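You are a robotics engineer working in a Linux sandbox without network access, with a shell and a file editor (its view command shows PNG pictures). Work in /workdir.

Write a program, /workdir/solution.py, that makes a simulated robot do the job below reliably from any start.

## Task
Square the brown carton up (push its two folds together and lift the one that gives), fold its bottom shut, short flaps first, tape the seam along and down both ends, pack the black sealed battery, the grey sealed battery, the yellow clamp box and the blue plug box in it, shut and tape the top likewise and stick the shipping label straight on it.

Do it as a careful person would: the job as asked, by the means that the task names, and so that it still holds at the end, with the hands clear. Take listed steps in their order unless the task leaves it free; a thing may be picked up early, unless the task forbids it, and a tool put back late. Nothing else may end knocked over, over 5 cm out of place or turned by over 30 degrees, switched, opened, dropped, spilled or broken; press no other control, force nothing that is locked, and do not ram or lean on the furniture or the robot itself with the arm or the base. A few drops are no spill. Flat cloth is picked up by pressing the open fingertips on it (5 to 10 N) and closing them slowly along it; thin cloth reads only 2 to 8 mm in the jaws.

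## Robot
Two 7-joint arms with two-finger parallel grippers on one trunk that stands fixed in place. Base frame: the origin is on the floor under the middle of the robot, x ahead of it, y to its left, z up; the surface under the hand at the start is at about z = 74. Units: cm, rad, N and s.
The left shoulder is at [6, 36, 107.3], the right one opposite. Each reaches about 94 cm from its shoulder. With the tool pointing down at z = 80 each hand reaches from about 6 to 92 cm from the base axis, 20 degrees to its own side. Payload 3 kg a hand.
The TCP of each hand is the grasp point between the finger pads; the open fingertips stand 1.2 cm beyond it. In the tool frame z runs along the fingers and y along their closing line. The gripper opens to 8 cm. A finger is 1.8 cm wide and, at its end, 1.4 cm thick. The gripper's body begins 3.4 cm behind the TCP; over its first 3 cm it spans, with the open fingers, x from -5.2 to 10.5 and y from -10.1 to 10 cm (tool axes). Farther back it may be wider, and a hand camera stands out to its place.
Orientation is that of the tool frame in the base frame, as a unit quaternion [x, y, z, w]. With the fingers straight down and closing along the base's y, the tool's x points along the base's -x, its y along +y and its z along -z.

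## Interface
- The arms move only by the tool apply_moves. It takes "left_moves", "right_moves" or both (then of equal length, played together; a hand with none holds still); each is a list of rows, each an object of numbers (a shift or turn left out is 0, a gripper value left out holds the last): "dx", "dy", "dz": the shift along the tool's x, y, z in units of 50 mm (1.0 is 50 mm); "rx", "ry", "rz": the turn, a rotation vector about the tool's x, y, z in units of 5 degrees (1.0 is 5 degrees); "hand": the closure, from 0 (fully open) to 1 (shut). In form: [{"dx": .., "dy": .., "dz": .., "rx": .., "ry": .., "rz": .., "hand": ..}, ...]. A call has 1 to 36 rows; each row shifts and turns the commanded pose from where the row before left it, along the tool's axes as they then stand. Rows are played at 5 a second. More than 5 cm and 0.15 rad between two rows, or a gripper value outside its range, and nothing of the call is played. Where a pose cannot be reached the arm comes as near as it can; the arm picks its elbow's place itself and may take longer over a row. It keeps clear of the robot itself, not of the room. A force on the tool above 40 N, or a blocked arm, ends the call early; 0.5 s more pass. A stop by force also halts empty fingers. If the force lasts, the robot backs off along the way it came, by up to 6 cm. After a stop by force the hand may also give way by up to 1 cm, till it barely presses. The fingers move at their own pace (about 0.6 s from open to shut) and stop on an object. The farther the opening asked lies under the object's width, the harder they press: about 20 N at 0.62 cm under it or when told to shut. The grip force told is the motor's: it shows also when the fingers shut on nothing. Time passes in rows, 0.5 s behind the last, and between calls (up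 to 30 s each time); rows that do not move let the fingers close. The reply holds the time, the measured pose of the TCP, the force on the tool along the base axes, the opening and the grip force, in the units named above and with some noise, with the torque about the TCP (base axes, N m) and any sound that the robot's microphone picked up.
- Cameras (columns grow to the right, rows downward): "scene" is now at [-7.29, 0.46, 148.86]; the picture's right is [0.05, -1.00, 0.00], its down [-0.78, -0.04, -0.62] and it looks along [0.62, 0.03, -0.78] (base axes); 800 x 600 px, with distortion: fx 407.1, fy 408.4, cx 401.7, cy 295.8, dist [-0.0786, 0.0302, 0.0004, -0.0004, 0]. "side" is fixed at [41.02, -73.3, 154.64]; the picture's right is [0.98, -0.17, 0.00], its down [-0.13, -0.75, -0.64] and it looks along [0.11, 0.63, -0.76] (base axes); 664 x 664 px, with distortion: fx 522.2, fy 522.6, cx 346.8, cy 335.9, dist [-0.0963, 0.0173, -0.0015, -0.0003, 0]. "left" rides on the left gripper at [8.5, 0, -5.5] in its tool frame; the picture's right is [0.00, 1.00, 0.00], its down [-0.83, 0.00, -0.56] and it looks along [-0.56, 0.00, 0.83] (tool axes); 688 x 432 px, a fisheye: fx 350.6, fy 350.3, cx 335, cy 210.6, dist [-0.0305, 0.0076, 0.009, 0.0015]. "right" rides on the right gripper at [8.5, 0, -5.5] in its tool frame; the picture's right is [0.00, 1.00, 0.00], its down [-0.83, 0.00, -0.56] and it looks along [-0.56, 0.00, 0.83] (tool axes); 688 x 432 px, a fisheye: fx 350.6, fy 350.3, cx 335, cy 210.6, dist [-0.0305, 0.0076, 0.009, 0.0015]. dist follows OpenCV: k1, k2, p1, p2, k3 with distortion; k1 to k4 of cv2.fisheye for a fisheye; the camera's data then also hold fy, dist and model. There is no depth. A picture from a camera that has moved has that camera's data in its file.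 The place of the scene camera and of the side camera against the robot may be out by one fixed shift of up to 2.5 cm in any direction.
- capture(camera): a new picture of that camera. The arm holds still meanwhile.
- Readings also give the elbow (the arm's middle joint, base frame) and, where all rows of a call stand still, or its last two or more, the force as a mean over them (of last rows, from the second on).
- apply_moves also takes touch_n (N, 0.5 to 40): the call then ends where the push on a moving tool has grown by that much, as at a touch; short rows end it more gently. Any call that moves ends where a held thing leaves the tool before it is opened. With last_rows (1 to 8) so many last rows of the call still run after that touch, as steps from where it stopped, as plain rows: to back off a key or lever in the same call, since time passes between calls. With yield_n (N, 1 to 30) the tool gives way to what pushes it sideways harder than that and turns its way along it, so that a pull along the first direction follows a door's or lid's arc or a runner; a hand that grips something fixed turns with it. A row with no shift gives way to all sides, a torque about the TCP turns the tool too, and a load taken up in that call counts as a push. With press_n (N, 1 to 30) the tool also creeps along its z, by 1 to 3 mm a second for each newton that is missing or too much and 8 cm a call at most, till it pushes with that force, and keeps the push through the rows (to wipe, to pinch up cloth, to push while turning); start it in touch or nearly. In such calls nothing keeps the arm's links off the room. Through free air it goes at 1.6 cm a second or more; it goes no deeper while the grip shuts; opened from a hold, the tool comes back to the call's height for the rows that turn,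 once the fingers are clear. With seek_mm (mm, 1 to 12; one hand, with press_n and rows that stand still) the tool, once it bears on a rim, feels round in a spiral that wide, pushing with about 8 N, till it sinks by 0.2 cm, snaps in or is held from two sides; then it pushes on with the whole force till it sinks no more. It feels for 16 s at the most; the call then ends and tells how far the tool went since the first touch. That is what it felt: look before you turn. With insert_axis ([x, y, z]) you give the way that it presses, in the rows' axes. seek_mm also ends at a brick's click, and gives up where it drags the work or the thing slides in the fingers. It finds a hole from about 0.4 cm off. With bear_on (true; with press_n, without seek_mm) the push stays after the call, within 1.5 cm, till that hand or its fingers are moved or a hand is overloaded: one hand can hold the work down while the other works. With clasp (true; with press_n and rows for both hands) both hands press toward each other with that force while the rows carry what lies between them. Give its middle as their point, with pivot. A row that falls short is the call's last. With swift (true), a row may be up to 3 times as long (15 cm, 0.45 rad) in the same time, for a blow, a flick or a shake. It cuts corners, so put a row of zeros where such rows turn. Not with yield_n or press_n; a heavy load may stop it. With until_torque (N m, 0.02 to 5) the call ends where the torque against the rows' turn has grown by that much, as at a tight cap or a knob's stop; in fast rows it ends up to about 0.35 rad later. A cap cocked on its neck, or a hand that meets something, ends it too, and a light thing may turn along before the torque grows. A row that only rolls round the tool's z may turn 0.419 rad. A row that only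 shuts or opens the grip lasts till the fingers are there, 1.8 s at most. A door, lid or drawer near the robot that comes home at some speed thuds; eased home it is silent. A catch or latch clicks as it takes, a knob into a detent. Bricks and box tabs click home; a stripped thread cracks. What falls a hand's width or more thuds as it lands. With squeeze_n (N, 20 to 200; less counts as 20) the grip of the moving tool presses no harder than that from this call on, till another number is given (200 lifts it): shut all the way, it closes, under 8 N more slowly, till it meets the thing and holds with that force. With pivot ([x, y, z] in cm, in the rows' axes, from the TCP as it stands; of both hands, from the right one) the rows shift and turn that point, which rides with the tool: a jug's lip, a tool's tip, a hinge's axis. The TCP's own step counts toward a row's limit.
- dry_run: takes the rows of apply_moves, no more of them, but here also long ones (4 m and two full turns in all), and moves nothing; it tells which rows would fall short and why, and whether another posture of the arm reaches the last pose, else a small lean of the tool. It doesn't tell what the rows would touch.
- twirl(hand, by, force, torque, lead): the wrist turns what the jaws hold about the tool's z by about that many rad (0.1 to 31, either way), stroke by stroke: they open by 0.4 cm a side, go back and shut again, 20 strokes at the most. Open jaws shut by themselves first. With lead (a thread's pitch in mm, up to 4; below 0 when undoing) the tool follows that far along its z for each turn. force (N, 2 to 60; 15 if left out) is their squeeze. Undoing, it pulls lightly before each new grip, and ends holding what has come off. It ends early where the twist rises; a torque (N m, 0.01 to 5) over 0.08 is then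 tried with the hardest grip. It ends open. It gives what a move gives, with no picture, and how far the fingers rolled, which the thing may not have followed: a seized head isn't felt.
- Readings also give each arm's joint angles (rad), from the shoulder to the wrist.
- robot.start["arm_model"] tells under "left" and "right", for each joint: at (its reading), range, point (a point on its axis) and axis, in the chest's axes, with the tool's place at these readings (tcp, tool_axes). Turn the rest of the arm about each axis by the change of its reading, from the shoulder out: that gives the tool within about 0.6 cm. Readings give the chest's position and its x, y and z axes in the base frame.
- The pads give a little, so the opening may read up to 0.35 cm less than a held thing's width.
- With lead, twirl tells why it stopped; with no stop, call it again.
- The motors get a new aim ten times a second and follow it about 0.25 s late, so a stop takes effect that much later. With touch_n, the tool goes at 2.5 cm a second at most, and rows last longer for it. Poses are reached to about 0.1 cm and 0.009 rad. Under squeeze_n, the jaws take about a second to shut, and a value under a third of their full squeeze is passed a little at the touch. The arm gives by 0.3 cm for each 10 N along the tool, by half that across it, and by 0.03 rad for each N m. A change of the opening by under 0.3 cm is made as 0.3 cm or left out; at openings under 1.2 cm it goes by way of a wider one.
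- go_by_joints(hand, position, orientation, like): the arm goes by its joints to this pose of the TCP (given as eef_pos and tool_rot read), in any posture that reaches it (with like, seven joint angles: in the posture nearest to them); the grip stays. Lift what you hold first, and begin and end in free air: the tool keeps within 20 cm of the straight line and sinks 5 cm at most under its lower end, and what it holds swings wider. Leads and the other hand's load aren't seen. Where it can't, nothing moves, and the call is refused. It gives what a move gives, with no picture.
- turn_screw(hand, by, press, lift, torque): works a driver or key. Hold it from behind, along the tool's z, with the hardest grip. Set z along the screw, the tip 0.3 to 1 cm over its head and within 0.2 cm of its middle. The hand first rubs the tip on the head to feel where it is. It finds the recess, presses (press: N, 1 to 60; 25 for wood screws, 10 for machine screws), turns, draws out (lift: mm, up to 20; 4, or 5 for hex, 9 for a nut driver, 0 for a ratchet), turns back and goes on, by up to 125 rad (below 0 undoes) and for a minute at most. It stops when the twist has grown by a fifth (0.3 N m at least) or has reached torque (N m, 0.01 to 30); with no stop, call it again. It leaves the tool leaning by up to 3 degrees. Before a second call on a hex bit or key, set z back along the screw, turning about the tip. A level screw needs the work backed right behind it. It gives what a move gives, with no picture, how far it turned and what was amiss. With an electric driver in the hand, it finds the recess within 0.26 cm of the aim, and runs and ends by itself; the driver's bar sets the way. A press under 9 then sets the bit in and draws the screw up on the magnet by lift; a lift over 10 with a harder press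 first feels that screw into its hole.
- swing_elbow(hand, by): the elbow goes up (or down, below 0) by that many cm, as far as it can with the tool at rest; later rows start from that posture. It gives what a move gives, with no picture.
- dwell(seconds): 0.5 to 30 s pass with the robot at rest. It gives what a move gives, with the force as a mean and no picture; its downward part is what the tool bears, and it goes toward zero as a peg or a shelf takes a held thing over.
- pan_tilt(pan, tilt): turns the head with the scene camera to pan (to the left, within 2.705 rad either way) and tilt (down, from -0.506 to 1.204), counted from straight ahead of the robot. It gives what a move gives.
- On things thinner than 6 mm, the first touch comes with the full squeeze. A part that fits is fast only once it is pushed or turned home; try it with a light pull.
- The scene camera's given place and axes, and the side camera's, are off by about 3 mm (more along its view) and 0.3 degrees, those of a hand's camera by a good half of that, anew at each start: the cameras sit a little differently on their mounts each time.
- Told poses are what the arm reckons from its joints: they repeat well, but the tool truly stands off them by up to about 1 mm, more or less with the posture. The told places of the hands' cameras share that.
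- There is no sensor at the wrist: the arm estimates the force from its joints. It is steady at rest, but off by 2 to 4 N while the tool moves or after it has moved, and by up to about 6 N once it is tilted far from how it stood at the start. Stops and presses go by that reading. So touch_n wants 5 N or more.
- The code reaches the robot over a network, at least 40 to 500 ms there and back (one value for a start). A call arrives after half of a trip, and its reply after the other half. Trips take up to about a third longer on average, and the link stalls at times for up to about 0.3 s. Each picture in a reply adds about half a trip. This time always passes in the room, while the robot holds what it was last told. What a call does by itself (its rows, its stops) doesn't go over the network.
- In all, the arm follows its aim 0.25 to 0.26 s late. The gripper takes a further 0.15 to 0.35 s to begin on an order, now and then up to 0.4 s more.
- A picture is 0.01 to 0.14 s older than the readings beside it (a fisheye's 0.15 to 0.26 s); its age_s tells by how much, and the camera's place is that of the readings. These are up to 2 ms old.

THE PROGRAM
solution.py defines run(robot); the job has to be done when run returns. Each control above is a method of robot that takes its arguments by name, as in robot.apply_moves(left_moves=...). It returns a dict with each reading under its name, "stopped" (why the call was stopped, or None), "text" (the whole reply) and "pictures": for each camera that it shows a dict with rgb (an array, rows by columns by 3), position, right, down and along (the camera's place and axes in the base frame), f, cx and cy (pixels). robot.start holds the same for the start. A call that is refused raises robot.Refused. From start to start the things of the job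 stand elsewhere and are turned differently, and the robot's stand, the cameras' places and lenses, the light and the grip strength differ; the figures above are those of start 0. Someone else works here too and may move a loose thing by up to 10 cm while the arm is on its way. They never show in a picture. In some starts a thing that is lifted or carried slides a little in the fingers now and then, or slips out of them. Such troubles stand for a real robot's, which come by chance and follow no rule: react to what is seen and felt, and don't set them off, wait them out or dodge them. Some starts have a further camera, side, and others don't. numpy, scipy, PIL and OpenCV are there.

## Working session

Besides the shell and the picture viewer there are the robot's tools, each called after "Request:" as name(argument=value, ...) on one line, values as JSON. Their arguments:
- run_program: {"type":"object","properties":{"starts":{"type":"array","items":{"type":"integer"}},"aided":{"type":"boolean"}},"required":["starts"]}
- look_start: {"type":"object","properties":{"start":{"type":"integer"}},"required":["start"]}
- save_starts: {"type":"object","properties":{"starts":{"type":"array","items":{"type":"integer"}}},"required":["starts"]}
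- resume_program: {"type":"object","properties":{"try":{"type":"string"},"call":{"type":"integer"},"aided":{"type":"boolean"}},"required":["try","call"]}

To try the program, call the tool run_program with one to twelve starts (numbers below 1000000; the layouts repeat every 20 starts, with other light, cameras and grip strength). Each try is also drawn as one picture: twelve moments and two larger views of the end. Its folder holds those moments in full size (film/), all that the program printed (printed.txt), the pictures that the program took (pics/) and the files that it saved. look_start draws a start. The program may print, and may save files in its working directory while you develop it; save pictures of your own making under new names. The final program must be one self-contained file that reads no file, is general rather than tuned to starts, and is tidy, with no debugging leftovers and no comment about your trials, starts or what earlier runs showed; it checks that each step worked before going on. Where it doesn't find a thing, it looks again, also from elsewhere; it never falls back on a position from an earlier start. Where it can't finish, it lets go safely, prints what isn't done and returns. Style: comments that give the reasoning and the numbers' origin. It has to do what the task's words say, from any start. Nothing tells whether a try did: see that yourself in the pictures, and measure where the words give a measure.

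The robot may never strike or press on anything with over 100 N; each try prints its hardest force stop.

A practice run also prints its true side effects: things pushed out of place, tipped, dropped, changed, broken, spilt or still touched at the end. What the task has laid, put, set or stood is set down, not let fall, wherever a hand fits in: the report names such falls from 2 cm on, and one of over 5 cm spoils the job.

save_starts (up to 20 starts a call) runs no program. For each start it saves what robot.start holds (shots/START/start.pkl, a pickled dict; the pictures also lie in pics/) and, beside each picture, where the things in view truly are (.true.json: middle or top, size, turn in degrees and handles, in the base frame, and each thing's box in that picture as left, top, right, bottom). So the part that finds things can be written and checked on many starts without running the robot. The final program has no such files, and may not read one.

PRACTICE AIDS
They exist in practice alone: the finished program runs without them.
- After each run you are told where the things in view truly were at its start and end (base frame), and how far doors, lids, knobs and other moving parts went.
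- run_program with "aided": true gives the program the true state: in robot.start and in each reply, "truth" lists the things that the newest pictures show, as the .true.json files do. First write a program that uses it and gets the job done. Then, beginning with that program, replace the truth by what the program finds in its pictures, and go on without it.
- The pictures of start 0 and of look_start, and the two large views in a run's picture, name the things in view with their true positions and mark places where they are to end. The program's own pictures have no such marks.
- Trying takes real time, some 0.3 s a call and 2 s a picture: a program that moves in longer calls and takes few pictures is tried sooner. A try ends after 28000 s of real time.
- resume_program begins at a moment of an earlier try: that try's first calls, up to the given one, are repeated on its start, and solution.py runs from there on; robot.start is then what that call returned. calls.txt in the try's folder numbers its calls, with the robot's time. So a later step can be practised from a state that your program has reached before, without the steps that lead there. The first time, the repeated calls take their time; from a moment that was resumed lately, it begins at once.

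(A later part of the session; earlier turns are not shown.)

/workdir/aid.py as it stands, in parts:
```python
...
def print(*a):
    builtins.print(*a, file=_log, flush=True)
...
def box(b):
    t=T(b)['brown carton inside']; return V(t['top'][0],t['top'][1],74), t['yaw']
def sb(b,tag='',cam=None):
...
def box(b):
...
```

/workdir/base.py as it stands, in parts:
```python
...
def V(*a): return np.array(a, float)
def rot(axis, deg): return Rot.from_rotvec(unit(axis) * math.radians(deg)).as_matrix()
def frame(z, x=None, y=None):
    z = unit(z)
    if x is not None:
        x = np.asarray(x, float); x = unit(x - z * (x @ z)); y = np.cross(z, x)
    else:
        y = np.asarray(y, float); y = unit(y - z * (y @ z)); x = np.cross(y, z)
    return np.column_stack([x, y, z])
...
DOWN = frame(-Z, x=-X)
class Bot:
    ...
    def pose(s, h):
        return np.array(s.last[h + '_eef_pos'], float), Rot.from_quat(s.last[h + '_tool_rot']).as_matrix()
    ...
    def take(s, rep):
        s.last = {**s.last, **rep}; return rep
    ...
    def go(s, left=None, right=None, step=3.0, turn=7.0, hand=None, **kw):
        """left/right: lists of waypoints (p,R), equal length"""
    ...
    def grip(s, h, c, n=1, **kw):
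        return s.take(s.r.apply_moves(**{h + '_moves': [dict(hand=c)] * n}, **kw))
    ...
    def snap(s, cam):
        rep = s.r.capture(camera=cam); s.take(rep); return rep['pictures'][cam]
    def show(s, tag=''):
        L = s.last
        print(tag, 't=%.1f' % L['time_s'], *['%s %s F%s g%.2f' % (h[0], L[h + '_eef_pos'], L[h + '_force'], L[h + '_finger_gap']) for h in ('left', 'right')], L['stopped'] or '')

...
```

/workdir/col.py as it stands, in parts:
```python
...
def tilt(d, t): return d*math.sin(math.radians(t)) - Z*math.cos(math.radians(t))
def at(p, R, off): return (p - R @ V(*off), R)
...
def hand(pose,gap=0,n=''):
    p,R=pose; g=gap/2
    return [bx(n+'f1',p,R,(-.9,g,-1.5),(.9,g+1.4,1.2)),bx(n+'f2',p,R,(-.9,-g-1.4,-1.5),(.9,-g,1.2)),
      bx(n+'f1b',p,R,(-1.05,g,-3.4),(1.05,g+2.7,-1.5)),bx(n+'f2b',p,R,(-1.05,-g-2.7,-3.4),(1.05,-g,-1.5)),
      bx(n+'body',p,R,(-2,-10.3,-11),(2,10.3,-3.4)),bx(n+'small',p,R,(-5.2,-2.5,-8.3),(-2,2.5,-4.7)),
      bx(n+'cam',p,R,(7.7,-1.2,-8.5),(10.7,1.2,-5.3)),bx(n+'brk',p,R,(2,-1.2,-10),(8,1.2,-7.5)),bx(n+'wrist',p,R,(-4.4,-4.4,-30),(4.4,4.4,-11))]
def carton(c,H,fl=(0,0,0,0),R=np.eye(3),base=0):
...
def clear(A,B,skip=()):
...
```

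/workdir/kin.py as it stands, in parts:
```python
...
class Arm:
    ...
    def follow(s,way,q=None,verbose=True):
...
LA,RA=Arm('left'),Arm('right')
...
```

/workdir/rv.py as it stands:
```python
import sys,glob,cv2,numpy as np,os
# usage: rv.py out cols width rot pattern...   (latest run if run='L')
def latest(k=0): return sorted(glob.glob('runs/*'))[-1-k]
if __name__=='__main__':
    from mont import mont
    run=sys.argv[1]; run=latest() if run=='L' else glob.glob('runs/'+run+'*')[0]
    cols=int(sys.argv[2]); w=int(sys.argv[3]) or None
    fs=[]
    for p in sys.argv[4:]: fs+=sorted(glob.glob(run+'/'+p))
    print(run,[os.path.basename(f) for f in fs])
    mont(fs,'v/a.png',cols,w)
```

```bash
cd /workdir && cat > k3.py <<'E'
from col import *
from kin import LA,RA
c=V(50,4,74)
for H in (18.3,10.1):
  HL=H+.35
  L=hand(at(c+2.8*Y+H*Z,frame(tilt(-Y,25),x=-Y),(-.9,0,1.2)),8)
  for t,dx in ((50,-10),):
    R=frame(tilt(X,t),x=-X)
    def E(a,r=8.6):
        a=math.radians(a); return at(c+dx*X-Y*(8.68-r*math.sin(a))+Z*(HL+r*math.cos(a)),R,(.9,0,1.2))
    for a in (0,30,60,90):
        Rr=hand(E(a,8.6 if a<80 else 7),0); C=carton(c,H,(-32,a,90,90))
        print('  ',a,clear(L,Rr),'|',clear(L,C,('f1','f2')),'|',clear(Rr,C,('f1','f2')))
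    RA.follow([(V(50,-15,108),DOWN),E(0,12),E(0),E(45),E(90)])
E
python3 k3.py
```

```text
   0 4.3 body/body | 1.1 small/fL1 | 1.6 f1b/fL-1
   30 1.5 body/body | 1.1 small/fL1 | 1.5 f1b/fL-1
   60 1.4 body/body | 1.1 small/fL1 | 1.5 f2b/fL-1
   90 1.4 body/body | 1.1 small/fL1 | 1.5 f2b/fL-1
[ 50. -15. 108.] err 0.0 0 q [ 0.25 -0.19  0.19  2.26  0.04  1.07  0.41] m4 0.78 elb [  8. -34. 140.] wr [ 42. -19. 129.]
[ 40.  -5. 106.] err 0.0 0 q [-0.03 -0.64  0.87  2.75 -0.62  0.27  1.43] m4 0.28 elb [ -8. -29. 136.] wr [ 23. -13. 119.]
[ 40.  -5. 103.] err 0.0 0 q [-0.18 -0.65  1.02  2.77 -0.68  0.17  1.54] m4 0.26 elb [ -8. -26. 135.] wr [ 24. -13. 116.]
[ 40.   1. 100.] err 0.0 0 q [-0.42 -0.67  1.36  2.64 -0.49  0.18  1.53] m4 0.31 elb [ -7. -21. 133.] wr [ 24.  -7. 113.]
[40.  4. 94.] err 0.0 0 q [-0.65 -0.79  1.68  2.59 -0.28  0.08  1.51] m4 0.41 elb [ -7. -15. 129.] wr [ 23.  -5. 107.]
   0 4.3 body/body | 1.1 small/fL1 | 1.6 f1b/fL-1
   30 1.5 body/body | 1.1 small/fL1 | 1.5 f1b/fL-1
   60 1.4 body/body | 1.1 small/fL1 | 1.5 f2b/fL-1
   90 1.4 body/body | 1.1 small/fL1 | 1.5 f2b/fL-1
[ 50. -15. 108.] err 0.0 0 q [ 0.25 -0.19  0.19  2.26  0.04  1.07  0.41] m4 0.78 elb [  8. -34. 140.] wr [ 42. -19. 129.]
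[40. -5. 98.] err 0.0 0 q [-0.42 -0.71  1.27  2.79 -0.67  0.02  1.65] m4 0.25 elb [ -8. -21. 133.] wr [ 24. -13. 112.]
[40. -5. 95.] err 0.0 0 q [-0.55 -0.8   1.48  2.81 -0.44 -0.09  1.55] m4 0.23 elb [ -8. -17. 130.] wr [ 24. -13. 108.]
[40.  1. 92.] err 0.0 0 q [-0.68 -0.83  1.71  2.65 -0.24 -0.02  1.5 ] m4 0.28 elb [ -8. -14. 128.] wr [ 23.  -7. 105.]
[40.  4. 86.] err 0.0 0 q [-0.83 -0.96  1.95  2.55 -0.06 -0.07  1.49] m4 0.41 elb [ -7. -10. 123.] wr [23. -5. 99.]
```

```bash
cd /workdir && sed -i 's/for t,dx in ((50,-10),):/for t,dx,yw in ((42,-10,35),(35,-10,45)):/; s/R=frame(tilt(X,t),x=-X)/d=rot(Z,yw)@X; R=frame(tilt(d,t),x=-d)/; s/for H in (18.3,10.1)/for H in (10.1,)/' k3.py && python3 k3.py
```

```text
   0 9.0 body/body | 1.1 small/fL1 | 1.9 f1b/fL-1
   30 5.7 body/f1 | 1.1 small/fL1 | 1.8 f1b/fL-1
   60 1.5 body/f1 | 1.1 small/fL1 | 1.8 f1b/fL-1
   90 2.8 body/small | 1.1 small/fL1 | 1.7 f1b/fL-1
[ 50. -15. 108.] err 0.0 0 q [ 0.25 -0.19  0.19  2.26  0.04  1.07  0.41] m4 0.78 elb [  8. -34. 140.] wr [ 42. -19. 129.]
[40. -5. 98.] err 0.0 0 q [ 0.02 -0.21  0.76  2.9   0.01 -0.32  0.21] m4 0.14 elb [  5. -30. 139.] wr [ 24. -18. 108.]
[40. -5. 95.] err 0.0 0 q [-0.31  0.    1.21  2.87  0.44 -0.48 -0.17] m6 0.10 elb [ 11. -30. 139.] wr [ 22. -15. 104.]
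[40.  1. 92.] err 0.3 1 q [ 0.41  0.25  0.67  2.65  0.81 -0.58 -0.48] m6 0.00 elb [ 17. -26. 136.] wr [ 21.  -7. 102.]
[40.  4. 86.] err 1.8 5 q [ 0.88  0.44  0.18  2.58  0.58 -0.58 -0.2 ] m6 0.00 elb [ 18. -19. 133.] wr [22. -6. 96.]
   0 9.8 cam/body | 1.1 small/fL1 | 2.1 f1b/fL-1
   30 5.5 body/f1 | 1.1 small/fL1 | 2.0 f1b/fL-1
   60 1.3 body/f1 | 1.1 small/fL1 | 2.0 f1b/fL-1
   90 2.2 body/small | 1.1 small/fL1 | 1.9 f1b/fL-1
[ 50. -15. 108.] err 0.0 0 q [ 0.25 -0.19  0.19  2.26  0.04  1.07  0.41] m4 0.78 elb [  8. -34. 140.] wr [ 42. -19. 129.]
[40. -5. 98.] err 0.0 0 q [ 0.95 -0.19 -0.1   2.83  0.48 -0.12 -0.44] m4 0.21 elb [  8. -35. 140.] wr [ 24. -15. 110.]
[40. -5. 95.] err 0.0 0 q [ 1.53 -0.1  -0.73  2.85  0.28 -0.25 -0.29] m4 0.19 elb [ 12. -33. 139.] wr [ 25. -16. 107.]
[40.  1. 92.] err 0.0 0 q [ 1.56  0.15 -0.8   2.7  -0.35 -0.3   0.39] m6 0.23 elb [ 12. -26. 138.] wr [ 29. -14. 104.]
[40.  4. 86.] err 0.0 0 q [ 1.36  0.4  -0.55  2.6  -0.31 -0.44  0.45] m6 0.14 elb [ 14. -19. 134.] wr [ 30. -12.  98.]
```

```bash
cd /workdir && sed -i 's/for t,dx,yw in .*/for t,dx,yw in ((22,-9.5,35),(15,-9.5,45)):/; s/for a in (0,30,60,90)/for a in (30,45,60,75,90)/' k3.py && python3 k3.py
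```

```text
   30 4.0 body/body | 1.1 small/fL1 | 2.4 f1b/fL-1
   45 2.7 body/body | 1.1 small/fL1 | 2.3 f1b/fL-1
   60 1.2 body/f1 | 1.1 small/fL1 | 2.3 f1b/fL-1
   75 0.1 body/f1b | 1.1 small/fL1 | 2.3 f1b/fL-1
   90 0.6 body/body | 1.1 small/fL1 | 2.3 f2b/fL-1
[ 50. -15. 108.] err 0.0 0 q [ 0.25 -0.19  0.19  2.26  0.04  1.07  0.41] m4 0.78 elb [  8. -34. 140.] wr [ 42. -19. 129.]
[41. -4. 98.] err 0.0 0 q [ 0.43 -0.21  0.32  2.71  0.04  0.25  0.12] m4 0.33 elb [  6. -33. 140.] wr [ 28. -14. 114.]
[41. -4. 94.] err 0.0 0 q [ 0.37 -0.12  0.37  2.73 -0.07  0.14  0.2 ] m4 0.31 elb [  9. -32. 140.] wr [ 29. -15. 110.]
[41.  2. 92.] err 0.0 0 q [ 0.28  0.09  0.47  2.56 -0.61  0.16  0.72] m4 0.36 elb [ 15. -30. 138.] wr [ 33. -11. 109.]
[41.  4. 86.] err 0.0 0 q [ 0.49  0.31  0.24  2.4  -1.11  0.12  1.18] m4 0.53 elb [ 20. -26. 135.] wr [ 37.  -9. 104.]
   30 3.8 cam/small | 1.1 small/fL1 | 2.5 f1b/fL-1
   45 2.7 cam/body | 1.1 small/fL1 | 2.4 f1b/fL-1
   60 1.2 body/f1 | 1.1 small/fL1 | 2.4 f1b/fL-1
   75 -0.3 body/small | 1.1 small/fL1 | 2.4 f1b/fL-1
   90 -0.0 body/small | 1.1 small/fL1 | 2.4 f2b/fL-1
[ 50. -15. 108.] err 0.0 0 q [ 0.25 -0.19  0.19  2.26  0.04  1.07  0.41] m4 0.78 elb [  8. -34. 140.] wr [ 42. -19. 129.]
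[41. -4. 98.] err 0.0 0 q [ 0.48 -0.19  0.27  2.63  0.14  0.43 -0.15] m4 0.41 elb [  7. -33. 140.] wr [ 30. -13. 116.]
[41. -4. 94.] err 0.0 0 q [ 0.46 -0.1   0.29  2.65  0.11  0.33 -0.14] m4 0.39 elb [  9. -32. 140.] wr [ 30. -13. 112.]
[41.  2. 92.] err 0.0 0 q [ 0.47  0.08  0.34  2.52 -0.12  0.29  0.13] m4 0.43 elb [ 14. -29. 138.] wr [ 32.  -9. 110.]
[41.  4. 86.] err 0.0 0 q [ 0.58  0.29  0.22  2.44 -0.38  0.17  0.37] m4 0.54 elb [ 19. -25. 135.] wr [ 34.  -7. 104.]
```

```bash
cd /workdir && cat > e9.py <<'E'
def run(robot):
    b = Bot(robot); b.snap('scene'); b.snap('side'); HL=18.65; H=18.3
    c,yaw=box(b); sb(b,'start'); b.show(); b.grip('right',1,squeeze_n=60)
    def S(a,r=6.6):
        a=math.radians(a); R=frame(tilt(-Y,12),x=Y)
        return at(c+3*X+Y*(8.68+r*math.sin(a)-.18*math.cos(a))+Z*(HL+r*math.cos(a)+.18*math.sin(a)),R,(.9,0,1.2))
    b.go(left=(c+18*Y+33*Z,frame(tilt(-Y,12),x=Y-X)),hand=.6,step=4.5,turn=8)
    b.go(left=[S(-7,11),S(-10,6.8)],step=2); sb(b,'in')
    b.go(left=[S(0),S(15),S(30),S(45),S(62)],step=1); sb(b,62)
    b.take(robot.dwell(seconds=5))
    b.go(left=[S(40),S(20),S(15,9),S(20,14)],step=2); sb(b,'free')
    b.grip('right',.6); b.go(right=(b.cmd['right'][0]+5*Z,None))
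    b.go(right=(c-28*Y+32*Z,DOWN),left=[(c+14*Y+33*Z,DOWN)],hand=1,step=4.5,turn=8); b.snap('scene')
    c,yaw=box(b); R=frame(tilt(-Y,20),x=-Y)
    for s in (1,-1):
        def F(a,r=8.6,dz=0):
            a=math.radians(a); q=c+s*X*(12.17-r*math.sin(a))+(H+r*math.cos(a)+dz)*Z
            return at(q,R,(-.9,0,1.2))
        b.go(left=[F(0,12),F(0,9.3)],step=3,turn=8)
        r=b.go(left=[F(a,8.6,-.3) for a in (0,5,10,20,30,45,60,75,90,100,110)],step=.8); sb(b,110)
        if r['stopped']: return
        b.take(robot.dwell(seconds=3))
        b.go(left=[F(a,r) for a,r in ((90,8.6),(70,8.6),(50,10),(30,13))],step=1.5); sb(b,'up')
    b.snap('side'); c,yaw=box(b)
    R=frame(tilt(-Y,25),x=-Y)
    def Hd(h): return at(c+2.8*Y+(H+h)*Z,R,(-.9,0,1.2))
    b.go(left=[Hd(12),Hd(5)],hand=0,step=3)
    b.go(left=Hd(-.2),step=1); sb(b,'hold')
    d=rot(Z,35)@X; Re=frame(tilt(d,20),x=-d)
    def E(a,r=8.6,dz=-.3):
        a=math.radians(a); return at(c-9.5*X-Y*(8.68-r*math.sin(a))+Z*(HL+r*math.cos(a)+dz),Re,(.9,0,1.2))
    b.go(right=[E(0,13),E(0,9.5)],step=3)
    for a in ((0,5,10),(20,30),(40,48)):
        r=b.go(right=[E(k) for k in a],step=.8); sb(b,a)
        if r['stopped']: return
    def P(a,r=6.8):
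        a=math.radians(a); R=frame(tilt(-Y,40),x=Y)
        return at(c+2*X+Y*(8.68-r*math.sin(a)+.18*math.cos(a))+Z*(HL+r*math.cos(a)+.18*math.sin(a)),R,(-.9 if a<math.radians(50) else .9,0,1.2))
    r=b.go(left=[(Hd(6)[0]+2*Y,None),(Hd(14)[0]+5*Y,None),(c+16*Y+34*Z,frame(-Z,x=-X-Y)),(c+24*Y+34*Z,frame(tilt(-Y,10),x=-X+Y)),P(-45,14),P(-45,7.2)],step=4,turn=8); sb(b,'out')
    if r['stopped']: return
    b.grip('left',.6)
    for a in ((60,70),(80,)):
        r=b.go(right=[E(k) for k in a],step=.8); sb(b,a)
        if r['stopped']: return
    r=b.go(right=[E(89,8.4,0.1),E(89,5,0.1)],step=.8); sb(b,90,'side')
    for a in ((-30,-15,0),(15,30),(45,),(60,),(75,),(88,)):
        r=b.go(left=[P(k) for k in a],step=1); sb(b,a)
        if r['stopped']: return
    b.take(robot.dwell(seconds=8)); sb(b,'held','scene side')
    seq=[(70,6),(52,6),(30,7),(10,10),(0,16)]
    b.go(left=[P(*a) for a in seq],right=[E(*a,.3) for a in seq],step=2); sb(b,'free','scene')
E
cat base.py camlib.py aid.py e9.py > solution.py
```

```text
(no output)
```

Request:
resume_program(try="024_start5", call=51, aided=true)

```text
start 5: the program ran to its end; ended at 174 s after 26 calls; force stops 0; side effects: pk carton left bottom is still touched; pk carton back bottom is still touched; pk carton right bottom is still touched; picture: runs/029_start5/film.png
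truly, at the start (base frame, cm): brown carton middle [49.0, 13.3, 74.2], turned -86.0 degrees; black sealed battery middle [53.5, 33.4, 76.9], turned 175.0 degrees; brown carton inside top [44.5, 13.0, 82.8], turned -86.0 degrees; grey sealed battery middle [73.4, 32.6, 76.9], turned -49.0 degrees; yellow clamp box middle [46.4, 51.3, 76.0], turned 40.0 degrees; blue plug box middle [70.5, 16.9, 76.2], turned -33.0 degrees; shipping label middle [70.5, -25.0, 81.5], turned -90.0 degrees; brown carton back top flap middle [59.5, -3.0, 75.2], turned to 0.0 degrees (shut 90.0, open 0.0); brown carton back wall middle [50.1, -3.6, 75.2], turned to 178.0 degrees (shut 90.0, open 0.0); brown carton front top flap middle [58.3, 13.9, 74.2], turned to 0.0 degrees (shut 90.0, open 0.0); brown carton left top flap middle [57.7, 17.4, 74.9], turned to 0.0 degrees (shut 90.0, open 0.0); brown carton back bottom flap middle [40.7, -4.2, 75.2], turned to 0.0 degrees (shut 90.0, open 0.0); brown carton left wall middle [48.8, 16.8, 74.9], turned to 2.0 degrees (shut 90.0, open 0.0); label feeder middle [73.1, -25.0, 77.7], turned -90.0 degrees; carton leaflet middle [92.9, 0.0, 87.3], turned -90.0 degrees; brown carton front bottom flap middle [39.6, 12.7, 74.2], turned to 0.0 degrees (shut 90.0, open 0.0)
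truly, at the end (base frame, cm): brown carton middle [49.7, 12.9, 87.6], turned -180.0 degrees; black sealed battery middle [76.0, 48.1, 76.9], turned 180.0 degrees; brown carton inside top [49.8, 4.2, 92.1], turned -180.0 degrees; grey sealed battery middle [73.4, 32.6, 76.9], turned -49.0 degrees; yellow clamp box middle [46.4, 51.3, 76.0], turned 40.0 degrees; blue plug box middle [70.5, 16.9, 76.2], turned -33.0 degrees; shipping label middle [70.5, -25.0, 81.5], turned -90.0 degrees; brown carton left bottom flap middle [57.4, 4.4, 92.1], turned to 93.5 degrees (shut 90.0, open 0.0); brown carton front bottom flap middle [49.7, 15.2, 96.4], turned to -32.4 degrees (shut 90.0, open 0.0); brown carton right bottom flap middle [41.7, 4.1, 92.1], turned to 92.9 degrees (shut 90.0, open 0.0); brown carton back bottom flap middle [49.4, -3.1, 96.8], turned to 18.9 degrees (shut 90.0, open 0.0); brown carton back wall middle [49.4, -4.4, 87.6], turned to 91.5 degrees (shut 90.0, open 0.0); brown carton left wall middle [61.7, 4.3, 87.6], turned to 88.5 degrees (shut 90.0, open 0.0); brown carton right wall middle [37.4, 4.1, 87.6], turned to 88.5 degrees (shut 90.0, open 0.0); brown carton front top flap middle [49.7, 12.8, 78.3], turned to 1.6 degrees (shut 90.0, open 0.0); brown carton left top flap middle [61.7, 4.3, 78.7], turned to 0.2 degrees (shut 90.0, open 0.0)
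truly, parts that move: brown carton back top flap turns from 90 (shut) to 0 (open) degrees: 0 at the start, 0 to 0.8 on the way, 0.3 at the end; brown carton back wall turns from 90 (shut) to 0 (open) degrees: 178 at the start, 90.8 to 178 on the way, 91.5 at the end; brown carton front top flap turns from 90 (shut) to 0 (open) degrees: 0 at the start, 0 to 1.6 on the way, 1.6 at the end; brown carton left top flap turns from 90 (shut) to 0 (open) degrees: 0 at the start, 0 to 0.2 on the way, 0.2 at the end; brown carton back bottom flap turns from 90 (shut) to 0 (open) degrees: 0 at the start, -1.6 to 18.9 on the way, 18.9 at the end; brown carton left wall turns from 90 (shut) to 0 (open) degrees: 2 at the start, 2 to 89.2 on the way, 88.5 at the end; brown carton front bottom flap turns from 90 (shut) to 0 (open) degrees: 0 at the start, -59.2 to 0 on the way, -32.4 at the end; brown carton right bottom flap turns from 90 (shut) to 0 (open) degrees: -0 at the start, -0 to 117.3 on the way, 92.9 at the end
```

```bash
cd /workdir && cat $(ls -d runs/* | tail -1)/log.txt
```

```text
start B[50.4, 4.1, 92.1] y-180 w=88 | [-0.1, 1.1, 0.7] [-2.6, -1.2, 2.2] 
 t=112.3 l [49.95, 42.08, 108.02] F[-0.1, 1.1, 0.7] g7.20 r [50.03, -4.63, 99.68] F[-2.6, -1.2, 2.2] g0.32 
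in B[50.3, 4.1, 92.1] y-180 | [-0.7, 0.7, 0.0] [-1.4, 0.3, 1.3] 
62 B[50.3, 4.4, 92.2] y-180 fb=-59 ft=1 kb=-2 | [-0.8, -4.8, 3.9] [-1.8, 3.0, 0.8] 
free B[50.2, 4.1, 92.1] y-180 fb=-32 | [-1.3, -0.6, -0.5] [-0.6, -1.1, -0.9] 
110 B[50.3, 4.0, 92.1] y-180 fb=-32 lb=117 | [0.5, -1.3, 3.4] [-1.2, -0.9, -0.5] 
up B[50.7, 4.0, 92.1] y-180 fb=-32 lb=67 | [-0.2, 0.6, -0.7] [-1.5, -0.6, -1.5] 
110 B[50.7, 4.1, 92.1] y-180 fb=-32 ft=1 lb=85 rb=117 | [-1.4, -0.2, 4.5] [-1.2, -0.1, -1.4] 
up B[50.3, 4.1, 92.1] y-180 fb=-32 lb=67 rb=67 w=88 | [-0.3, 0.6, -0.7] [-0.3, 1.3, 0.2] 
hold B[49.8, 4.2, 92.1] y-180 fb=-32 ft=1 lb=94 rb=93 w=88 | [0.0, 0.4, 3.4] [-2.4, -0.6, -1.6] 
(0, 5, 10) B[49.8, 4.2, 92.1] y-180 fb=-32 ft=2 kb=9 lb=94 rb=93 w=88 | [-1.3, 1.2, 3.2] [-3.1, -2.7, 7.9] 
SHORT ['right hand out of reach, approached as far as the arm can: row 3 (row 3: the arm would meet the other arm; short by 0.8 cm and 0.0 rad)']
(20, 30) B[49.8, 4.2, 92.1] y-180 fb=-32 ft=2 kb=19 lb=94 rb=93 w=88 | [-0.8, 2.0, 2.9] [-3.8, -2.6, 8.4] short
```

```bash
cd /workdir && ls runs/029_start5/film runs/029_start5/pics; tail -3 runs/029_start5/calls.txt | cut -c1-300; python3 rv.py L 2 600 'film/*1[012]*'
```

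```text
runs/029_start5/film:
00_107s.png
01_112s.png
02_119s.png
03_127s.png
04_135s.png
05_135s.png
06_135s.png
07_144s.png
08_152s.png
09_161s.png
10_171s.png
11_174s.png

runs/029_start5/pics:
075_scene.json
075_scene.png
076_side.json
076_side.png
089_scene.json
089_scene.png
101_side.json
101_side.png
75 170.9 s apply_moves
76 172.4 s apply_moves
77 173.6 s apply_moves
runs/029_start5 ['00_107s.png', '01_112s.png', '02_119s.png', '03_127s.png', '10_171s.png', '11_174s.png']
```

View /workdir/v/a.png

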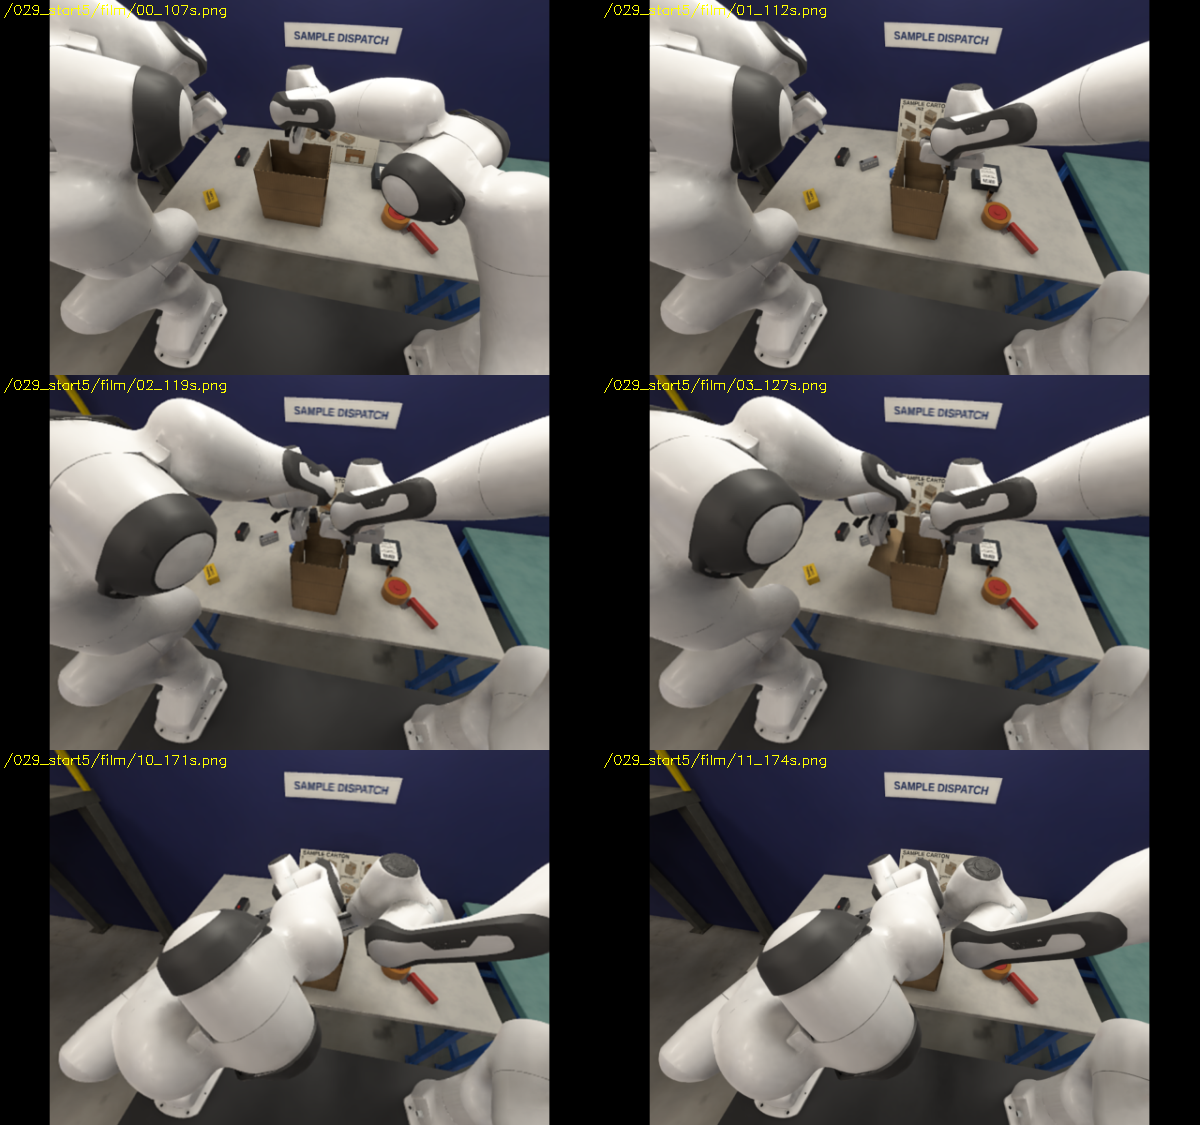

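```bash
cd /workdir && cat > e9.py <<'E'
def run(robot):
    b = Bot(robot); HL=18.65; H=18.3; c=V(49.8,4.2,74)
    print(b.last['left_elbow'],b.last['left_joint angles'])
    r=b.take(robot.swing_elbow(hand='left',by=12)); print(b.last['left_elbow'],b.last['left_joint angles'])
    R=frame(tilt(-Y,25),x=-Y)
    def Hd(h): return at(c+2.8*Y+(H+h)*Z,R,(-.9,0,1.2))
    d=rot(Z,35)@X; Re=frame(tilt(d,20),x=-d)
    def E(a,r=8.6,dz=-.3):
        a=math.radians(a); return at(c-9.5*X-Y*(8.68-r*math.sin(a))+Z*(HL+r*math.cos(a)+dz),Re,(.9,0,1.2))
    b.cmd['right']=E(10)
    for a in ((20,30),(40,)):
        r=b.go(right=[E(k) for k in a],step=.8); sb(b,a,'side')
    def P(a,r=6.8):
        a=math.radians(a); R=frame(tilt(-Y,40),x=Y)
        return at(c+2*X+Y*(8.68-r*math.sin(a)+.18*math.cos(a))+Z*(HL+r*math.cos(a)+.18*math.sin(a)),R,(-.9 if a<math.radians(50) else .9,0,1.2))
    r=b.go(left=[(Hd(6)[0]+2*Y,None),(Hd(14)[0]+12*Y,None),(c+24*Y+34*Z,frame(-Z,x=-X-Y)),(c+28*Y+34*Z,frame(tilt(-Y,10),x=-X+Y)),P(-45,14),P(-45,7.2)],step=4,turn=8); sb(b,'out')
    if r['stopped']: return
    b.grip('left',.6)
    for a in ((50,60,70),(80,)):
        r=b.go(right=[E(k) for k in a],step=.8); sb(b,a)
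        if r['stopped']: return
    r=b.go(right=[E(89,8.4,0.1),E(89,5,0.1)],step=.8); sb(b,90,'side')
    for a in ((-30,-15,0),(15,30),(45,),(60,),(75,),(88,)):
        r=b.go(left=[P(k) for k in a],step=1); sb(b,a)
        if r['stopped']: return
    b.take(robot.dwell(seconds=8)); sb(b,'held','scene side')
    seq=[(70,6),(52,6),(30,7),(10,10),(0,16)]
    b.go(left=[P(*a) for a in seq],right=[E(*a,.3) for a in seq],step=2); sb(b,'free','scene')
E
cat base.py camlib.py aid.py e9.py > solution.py
```

```text
(no output)
```

Request:
resume_program(try="029_start5", call=76, aided=true)

```text
start 5: the program ran to its end; ended at 199 s after 17 calls; force stops 1, the hardest at 41 N; side effects: pk carton back bottom is still touched; picture: runs/030_start5/film.png
truly, at the start (base frame, cm): brown carton middle [49.0, 13.3, 74.2], turned -86.0 degrees; black sealed battery middle [53.5, 33.4, 76.9], turned 175.0 degrees; brown carton inside top [44.5, 13.0, 82.8], turned -86.0 degrees; grey sealed battery middle [73.4, 32.6, 76.9], turned -49.0 degrees; yellow clamp box middle [46.4, 51.3, 76.0], turned 40.0 degrees; blue plug box middle [70.5, 16.9, 76.2], turned -33.0 degrees; shipping label middle [70.5, -25.0, 81.5], turned -90.0 degrees; brown carton back top flap middle [59.5, -3.0, 75.2], turned to 0.0 degrees (shut 90.0, open 0.0); brown carton back wall middle [50.1, -3.6, 75.2], turned to 178.0 degrees (shut 90.0, open 0.0); brown carton front top flap middle [58.3, 13.9, 74.2], turned to 0.0 degrees (shut 90.0, open 0.0); brown carton left top flap middle [57.7, 17.4, 74.9], turned to 0.0 degrees (shut 90.0, open 0.0); brown carton back bottom flap middle [40.7, -4.2, 75.2], turned to 0.0 degrees (shut 90.0, open 0.0); brown carton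 left wall middle [48.8, 16.8, 74.9], turned to 2.0 degrees (shut 90.0, open 0.0); label feeder middle [73.1, -25.0, 77.7], turned -90.0 degrees; carton leaflet middle [92.9, 0.0, 87.3], turned -90.0 degrees; brown carton front bottom flap middle [39.6, 12.7, 74.2], turned to 0.0 degrees (shut 90.0, open 0.0)
truly, at the end (base frame, cm): brown carton middle [49.4, 5.0, 87.6], turned 172.0 degrees; black sealed battery middle [76.0, 48.1, 76.9], turned 180.0 degrees; brown carton inside top [48.2, -3.6, 92.1], turned 172.0 degrees; grey sealed battery middle [73.4, 32.6, 76.9], turned -49.0 degrees; yellow clamp box middle [46.4, 51.3, 76.0], turned 40.0 degrees; blue plug box middle [70.5, 16.9, 76.2], turned -33.0 degrees; shipping label middle [70.5, -25.0, 81.5], turned -90.0 degrees; brown carton right bottom flap middle [40.7, -2.4, 92.5], turned to 87.1 degrees (shut 90.0, open 0.0); brown carton front bottom flap middle [49.3, 4.7, 97.0], turned to 3.6 degrees (shut 90.0, open 0.0); brown carton right wall middle [36.4, -2.0, 87.6], turned to 91.8 degrees (shut 90.0, open 0.0); brown carton back bottom flap middle [48.0, -8.5, 94.8], turned to 61.5 degrees (shut 90.0, open 0.0); brown carton left bottom flap middle [56.2, -4.9, 92.4], turned to 89.0 degrees (shut 90.0, open 0.0); brown carton back wall middle [47.5, -12.3, 87.6], turned to 88.2 degrees (shut 90.0, open 0.0); brown carton right top flap middle [36.4, -2.0, 78.7], turned to -0.0 degrees (shut 90.0, open 0.0); brown carton left wall middle [60.5, -5.4, 87.6], turned to 91.8 degrees (shut 90.0, open 0.0); brown carton front top flap middle [49.4, 5.0, 78.3], turned to -0.8 degrees (shut 90.0, open 0.0)
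truly, parts that move: brown carton back top flap turns from 90 (shut) to 0 (open) degrees: 0 at the start, -0.6 to 2.7 on the way, 2.6 at the end; brown carton back wall turns from 90 (shut) to 0 (open) degrees: 178 at the start, 87.9 to 178 on the way, 88.2 at the end; brown carton front top flap turns from 90 (shut) to 0 (open) degrees: 0 at the start, -2.1 to 2.4 on the way, -0.8 at the end; brown carton left top flap turns from 90 (shut) to 0 (open) degrees: 0 at the start, 0 to 0.2 on the way, 0.2 at the end; brown carton back bottom flap turns from 90 (shut) to 0 (open) degrees: 0 at the start, -1.6 to 90.2 on the way, 61.5 at the end; brown carton left wall turns from 90 (shut) to 0 (open) degrees: 2 at the start, 2 to 92.1 on the way, 91.8 at the end; brown carton front bottom flap turns from 90 (shut) to 0 (open) degrees: 0 at the start, -59.2 to 24.7 on the way, 3.6 at the end; brown carton right bottom flap turns from 90 (shut) to 0 (open) degrees: -0 at the start, -0 to 117.3 on the way, 87.1 at the end
```

```bash
cd /workdir && cat $(ls -d runs/* | tail -1)/log.txt
```

```text
[5.0, 9.01, 125.69] [-1.223, -0.946, 1.585, 2.304, 1.515, 1.309, 1.15]
[13.08, 25.19, 137.3] [-1.56, -0.215, 2.084, 2.353, 0.986, 0.681, 1.337]
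(20, 30) B[49.8, 4.4, 92.1] y-180 fb=-32 ft=2 kb=28 lb=93 rb=93 w=88 | [0.1, 1.2, 3.7] [-2.4, -0.7, 10.1] 
(40,) B[49.8, 4.3, 92.1] y-180 fb=-32 ft=2 kb=40 lb=93 rb=93 w=88 | [0.5, -1.5, 3.8] [-0.7, 2.3, 9.6] 
out B[49.8, 3.9, 92.1] y-180 fb=-32 kb=42 lb=85 rb=88 w=88 | [-0.7, 0.8, 1.7] [-1.6, 0.6, 5.3] 
(50, 60, 70) B[49.8, 3.9, 92.1] y-180 fb=-32 kb=72 lb=88 rb=89 w=88 | [-0.7, 0.6, 1.5] [-2.2, -1.0, 3.3] 
(80,) B[49.8, 4.0, 92.1] y-180 fb=-32 kb=82 kt=2 lb=89 rb=90 | [-0.6, 0.9, 0.5] [-0.6, -0.8, 3.7] 
90 B[49.8, 1.2, 92.1] y-175 fb=-32 kb=90 kt=3 lb=90 rb=90 | [-0.5, 0.9, 0.6] [-0.9, 1.8, 2.1] 
(-30, -15, 0) B[49.7, 1.0, 92.1] y-176 fb=-24 kb=90 kt=3 lb=90 rb=90 w=88 | [2.0, 1.8, 0.0] [-0.7, 1.0, 2.4] 
(15, 30) B[48.8, -0.4, 92.1] y177 fb=-13 kb=90 lb=90 rb=90 w=92 | [1.2, 4.4, 3.2] [-1.4, -1.7, 2.2] 
(45,) B[48.8, -0.6, 92.1] y176 kb=90 lb=90 rb=90 w=92 | [-0.6, 5.6, 2.9] [-0.7, -1.1, 1.6] 
(60,) B[48.6, -1.3, 92.1] y173 fb=20 kb=90 lb=90 rb=90 w=92 | [0.8, 3.7, 2.1] [-2.2, -1.6, 1.4] 
(75,) B[48.6, -1.6, 92.1] y173 fb=25 ft=-2 kb=90 lb=90 rb=90 w=92 | [0.5, 11.4, 21.3] [-2.0, -8.1, 0.7] 
(88,) B[48.1, -3.7, 92.1] y172 fb=4 ft=-1 kb=61 lb=89 rb=87 w=91 | [0.2, -0.7, 0.0] [-0.6, -0.3, 1.3] row 2 (left hand): F passed its limit at 41 N (the readings
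```

```bash
cd /workdir && tail -19 runs/030_start5/calls.txt | tr '\n' ';'
cat > e9.py <<'E'
def run(robot):
    b = Bot(robot); HL=18.65; H=18.3; c=V(49.8,4.0,74); b.snap('side')
    d=rot(Z,35)@X; Re=frame(tilt(d,20),x=-d)
    def E(a,r=8.6,dz=-.3):
        a=math.radians(a); return at(c-9.5*X-Y*(8.68-r*math.sin(a))+Z*(HL+r*math.cos(a)+dz),Re,(.9,0,1.2))
    def P(a,r=6.8):
        a=math.radians(a); R=frame(tilt(-Y,40),x=Y)
        return at(c+2*X+Y*(8.68-r*math.sin(a)+.18*math.cos(a))+Z*(HL+r*math.cos(a)+.18*math.sin(a)),R,(-.9 if a<math.radians(50) else .9,0,1.2))
    b.go(right=E(89,8.4,.1),step=.8); b.take(robot.dwell(seconds=3))
    def Q(h): return at(c-6*X-4.5*Y+Z*(HL+.18+h),Re,(.9,0,1.2))
    b.go(right=[E(60,9,.8),Q(5.5),Q(3)],step=1.5); sb(b,'over')
    b.go(right=Q(.3),step=.8); sb(b,'down')
    r=b.go(right=[b.cmd['right']]*5, press_n=14, bear_on=True); sb(b,'press'); b.show()
    for a in ((-30,-15,0),(15,30),(45,60),(75,88)):
        r=b.go(left=[P(k) for k in a],step=1); sb(b,a)
        if r['stopped']: return
    b.take(robot.dwell(seconds=5)); sb(b,'held','scene side')
    seq=[(70,6),(52,6),(30,7),(10,10),(0,16)]
    b.cmd['right']=b.pose('right')
    b.go(left=[P(*a) for a in seq],right=[Q(h) for h in (1,3,6,9,12)],step=2); sb(b,'free')
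    b.go(right=(V(45,-30,100),DOWN),left=(V(45,25,108),frame(-Z,x=Y-X)),step=4.5,turn=8); sb(b,'free','scene side')
E
cat base.py camlib.py aid.py e9.py > solution.py
```

```text
75 170.9 s apply_moves;76 172.4 s apply_moves;77 174.2 s swing_elbow;78 175.7 s apply_moves;79 175.8 s capture;80 177.0 s apply_moves;81 177.1 s capture;82 184.6 s apply_moves;83 186.2 s apply_moves;84 188.1 s apply_moves;85 189.1 s apply_moves;86 191.1 s apply_moves;87 191.3 s capture;88 193.2 s apply_moves;89 194.6 s apply_moves;90 195.7 s apply_moves;91 196.9 s apply_moves;92 197.9 s apply_moves;93 199.1 s apply_moves;
```

Request:
resume_program(try="030_start5", call=85, aided=true)

```text
start 5: the program ran to its end; ended at 206 s after 10 calls; force stops 1, the hardest at 45 N; side effects: pk carton back bottom is still touched; pk carton front bottom is still touched; picture: runs/031_start5/film.png
truly, at the start (base frame, cm): brown carton middle [49.0, 13.3, 74.2], turned -86.0 degrees; black sealed battery middle [53.5, 33.4, 76.9], turned 175.0 degrees; brown carton inside top [44.5, 13.0, 82.8], turned -86.0 degrees; grey sealed battery middle [73.4, 32.6, 76.9], turned -49.0 degrees; yellow clamp box middle [46.4, 51.3, 76.0], turned 40.0 degrees; blue plug box middle [70.5, 16.9, 76.2], turned -33.0 degrees; shipping label middle [70.5, -25.0, 81.5], turned -90.0 degrees; brown carton back top flap middle [59.5, -3.0, 75.2], turned to 0.0 degrees (shut 90.0, open 0.0); brown carton back wall middle [50.1, -3.6, 75.2], turned to 178.0 degrees (shut 90.0, open 0.0); brown carton front top flap middle [58.3, 13.9, 74.2], turned to 0.0 degrees (shut 90.0, open 0.0); brown carton left top flap middle [57.7, 17.4, 74.9], turned to 0.0 degrees (shut 90.0, open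 0.0); brown carton back bottom flap middle [40.7, -4.2, 75.2], turned to 0.0 degrees (shut 90.0, open 0.0); brown carton left wall middle [48.8, 16.8, 74.9], turned to 2.0 degrees (shut 90.0, open 0.0); label feeder middle [73.1, -25.0, 77.7], turned -90.0 degrees; carton leaflet middle [92.9, 0.0, 87.3], turned -90.0 degrees; brown carton front bottom flap middle [39.6, 12.7, 74.2], turned to 0.0 degrees (shut 90.0, open 0.0)
truly, at the end (base frame, cm): brown carton middle [52.1, 6.4, 87.6], turned 173.0 degrees; black sealed battery middle [76.0, 48.1, 76.9], turned 180.0 degrees; brown carton inside top [51.0, -2.2, 92.1], turned 173.0 degrees; grey sealed battery middle [73.4, 32.6, 76.9], turned -49.0 degrees; yellow clamp box middle [46.4, 51.3, 76.0], turned 40.0 degrees; blue plug box middle [70.5, 16.9, 76.2], turned -33.0 degrees; shipping label middle [70.5, -25.0, 81.5], turned -90.0 degrees; brown carton front bottom flap middle [51.9, 5.3, 96.9], turned to 16.0 degrees (shut 90.0, open 0.0); brown carton right bottom flap middle [43.6, -1.1, 92.3], turned to 89.8 degrees (shut 90.0, open 0.0); brown carton right wall middle [39.3, -0.8, 87.6], turned to 92.1 degrees (shut 90.0, open 0.0); brown carton back bottom flap middle [51.2, -6.6, 92.7], turned to 90.1 degrees (shut 90.0, open 0.0); brown carton left bottom flap middle [59.2, -3.3, 92.3], turned to 89.8 degrees (shut 90.0, open 0.0); brown carton back wall middle [50.7, -10.9, 87.6], turned to 87.9 degrees (shut 90.0, open 0.0); brown carton right top flap middle [39.3, -0.7, 78.6], turned to -0.0 degrees (shut 90.0, open 0.0); brown carton left wall middle [63.5, -3.7, 87.6], turned to 92.1 degrees (shut 90.0, open 0.0); brown carton front top flap middle [52.1, 6.4, 78.3], turned to 0.6 degrees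 (shut 90.0, open 0.0)
truly, parts that move: brown carton back top flap turns from 90 (shut) to 0 (open) degrees: 0 at the start, -0.6 to 2.8 on the way, 1.7 at the end; brown carton back wall turns from 90 (shut) to 0 (open) degrees: 178 at the start, 87.8 to 178 on the way, 87.9 at the end; brown carton front top flap turns from 90 (shut) to 0 (open) degrees: 0 at the start, 0 to 2.4 on the way, 0.6 at the end; brown carton left top flap turns from 90 (shut) to 0 (open) degrees: 0 at the start, 0 to 0.2 on the way, 0.2 at the end; brown carton back bottom flap turns from 90 (shut) to 0 (open) degrees: 0 at the start, 0 to 90.3 on the way, 90.1 at the end; brown carton left wall turns from 90 (shut) to 0 (open) degrees: 2 at the start, 2 to 92.2 on the way, 92.1 at the end; brown carton front bottom flap turns from 90 (shut) to 0 (open) degrees: 0 at the start, -32.4 to 16 on the way, 16 at the end; brown carton left bottom flap turns from 90 (shut) to 0 (open) degrees: 93.5 at the start, 84.9 to 93.5 on the way, 89.8 at the end
```

```bash
cd /workdir && cat $(ls -d runs/* | tail -1)/log.txt; tail -1 $(ls -d runs/* | tail -1)/calls.txt
```

```text
over B[51.9, 1.1, 92.1] y-170 fb=-32 kb=70 lb=88 rb=89 w=88 | [-0.5, 0.6, 0.4] [0.8, 0.1, 1.0] 
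down B[51.9, 0.7, 92.1] y-170 fb=-32 kb=89 kt=3 lb=90 rb=90 | [-0.4, 0.7, 0.4] [-0.4, 0.9, 1.5] 
press B[52.1, 0.9, 92.1] y-170 fb=-32 ft=1 kb=90 kt=2 lb=90 rb=90 | [-0.5, 0.6, 0.4] [-5.4, -1.6, 12.1] 
 t=199.7 l [51.75, 19.54, 97.81] F[-0.5, 0.6, 0.4] g3.22 r [44.28, -0.04, 94.13] F[-5.4, -1.6, 12.1] g0.00 
(-30, -15, 0) B[52.1, 0.8, 92.1] y-170 fb=-21 ft=1 kb=90 kt=2 lb=90 rb=90 | [-0.4, 1.5, 1.2] [-4.7, -0.7, 12.7] 
(15, 30) B[51.8, 0.1, 92.1] y-173 fb=-4 kb=90 lb=90 rb=90 | [1.4, 8.1, 5.2] [-1.5, -6.1, 12.7] 
(45, 60) B[51.0, -1.5, 92.1] y176 fb=15 ft=2 kb=90 lb=90 rb=90 w=92 | [8.3, 13.9, 5.1] [-6.9, -12.9, 10.8] 
(75, 88) B[51.0, -2.2, 92.1] y173 fb=16 kb=90 lb=90 rb=90 w=92 | [3.9, 3.9, 4.1] [-0.2, -3.0, 3.9] row 4 (left hand): F passed its limit at 45 N (the readings
95 206.2 s apply_moves
```

```bash
cd /workdir && python3 - <<'E'
s=open('e9.py').read()
s=s.replace("b.go(right=[E(60,9,.8),Q(5.5),Q(3)],step=1.5); sb(b,'over')","b.go(right=[E(70,8.6,0),E(50,10,1.5),Q(9)],step=1.5); sb(b,'over'); b.go(right=Q(4)); sb(b,'4')")
open('e9.py','w').write(s)
E
cat base.py camlib.py aid.py e9.py > solution.py
```

```text
(no output)
```

Request:
resume_program(try="030_start5", call=85, aided=true)

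```text
start 5: the program ran to its end; ended at 207 s after 11 calls; force stops 1, the hardest at 53 N; side effects: pk carton back bottom is still touched; pk carton front bottom is still touched; picture: runs/032_start5/film.png
truly, at the start (base frame, cm): brown carton middle [49.0, 13.3, 74.2], turned -86.0 degrees; black sealed battery middle [53.5, 33.4, 76.9], turned 175.0 degrees; brown carton inside top [44.5, 13.0, 82.8], turned -86.0 degrees; grey sealed battery middle [73.4, 32.6, 76.9], turned -49.0 degrees; yellow clamp box middle [46.4, 51.3, 76.0], turned 40.0 degrees; blue plug box middle [70.5, 16.9, 76.2], turned -33.0 degrees; shipping label middle [70.5, -25.0, 81.5], turned -90.0 degrees; brown carton back top flap middle [59.5, -3.0, 75.2], turned to 0.0 degrees (shut 90.0, open 0.0); brown carton back wall middle [50.1, -3.6, 75.2], turned to 178.0 degrees (shut 90.0, open 0.0); brown carton front top flap middle [58.3, 13.9, 74.2], turned to 0.0 degrees (shut 90.0, open 0.0); brown carton left top flap middle [57.7, 17.4, 74.9], turned to 0.0 degrees (shut 90.0, open 0.0); brown carton back bottom flap middle [40.7, -4.2, 75.2], turned to 0.0 degrees (shut 90.0, open 0.0); brown carton left wall middle [48.8, 16.8, 74.9], turned to 2.0 degrees (shut 90.0, open 0.0); label feeder middle [73.1, -25.0, 77.7], turned -90.0 degrees; carton leaflet middle [92.9, 0.0, 87.3], turned -90.0 degrees; brown carton front bottom flap middle [39.6, 12.7, 74.2], turned to 0.0 degrees (shut 90.0, open 0.0)
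truly, at the end (base frame, cm): brown carton middle [51.1, 9.8, 87.6], turned 166.0 degrees; black sealed battery middle [76.0, 48.1, 76.9], turned 180.0 degrees; brown carton inside top [48.9, 1.4, 92.0], turned 166.0 degrees; grey sealed battery middle [73.4, 32.6, 76.9], turned -49.0 degrees; yellow clamp box middle [46.4, 51.3, 76.0], turned 40.0 degrees; blue plug box middle [70.5, 16.9, 76.2], turned -33.0 degrees; shipping label middle [70.5, -25.0, 81.5], turned -90.0 degrees; brown carton front bottom flap middle [50.4, 7.1, 96.0], turned to 39.1 degrees (shut 90.0, open 0.0); brown carton back bottom flap middle [48.5, -3.0, 92.6], turned to 89.9 degrees (shut 90.0, open 0.0); brown carton right bottom flap middle [41.7, 3.4, 92.3], turned to 89.7 degrees (shut 90.0, open 0.0); brown carton back wall middle [47.4, -7.1, 87.5], turned to 87.9 degrees (shut 90.0, open 0.0); brown carton right wall middle [37.4, 4.3, 87.6], turned to 92.1 degrees (shut 90.0, open 0.0); brown carton left bottom flap middle [56.8, -0.8, 92.3], turned to 89.7 degrees (shut 90.0, open 0.0); brown carton left wall middle [61.1, -1.7, 87.6], turned to 92.1 degrees (shut 90.0, open 0.0); brown carton back top flap middle [47.7, -6.2, 78.2], turned to 12.0 degrees (shut 90.0, open 0.0); brown carton right top flap middle [37.5, 4.4, 78.6], turned to -0.0 degrees (shut 90.0, open 0.0)
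truly, parts that move: brown carton back top flap turns from 90 (shut) to 0 (open) degrees: 0 at the start, 0 to 13.9 on the way, 12 at the end; brown carton back wall turns from 90 (shut) to 0 (open) degrees: 178 at the start, 87.8 to 178 on the way, 87.9 at the end; brown carton front top flap turns from 90 (shut) to 0 (open) degrees: 0 at the start, 0 to 0.7 on the way, 0.7 at the end; brown carton left top flap turns from 90 (shut) to 0 (open) degrees: 0 at the start, 0 to 0 on the way, 0 at the end; brown carton back bottom flap turns from 90 (shut) to 0 (open) degrees: 0 at the start, 0 to 90.3 on the way, 89.9 at the end; brown carton left wall turns from 90 (shut) to 0 (open) degrees: 2 at the start, 2 to 92.2 on the way, 92.1 at the end; brown carton front bottom flap turns from 90 (shut) to 0 (open) degrees: 0 at the start, -32.3 to 39.2 on the way, 39.1 at the end; brown carton right bottom flap turns from 90 (shut) to 0 (open) degrees: 89.5 at the start, 88.6 to 90 on the way, 89.7 at the end
```

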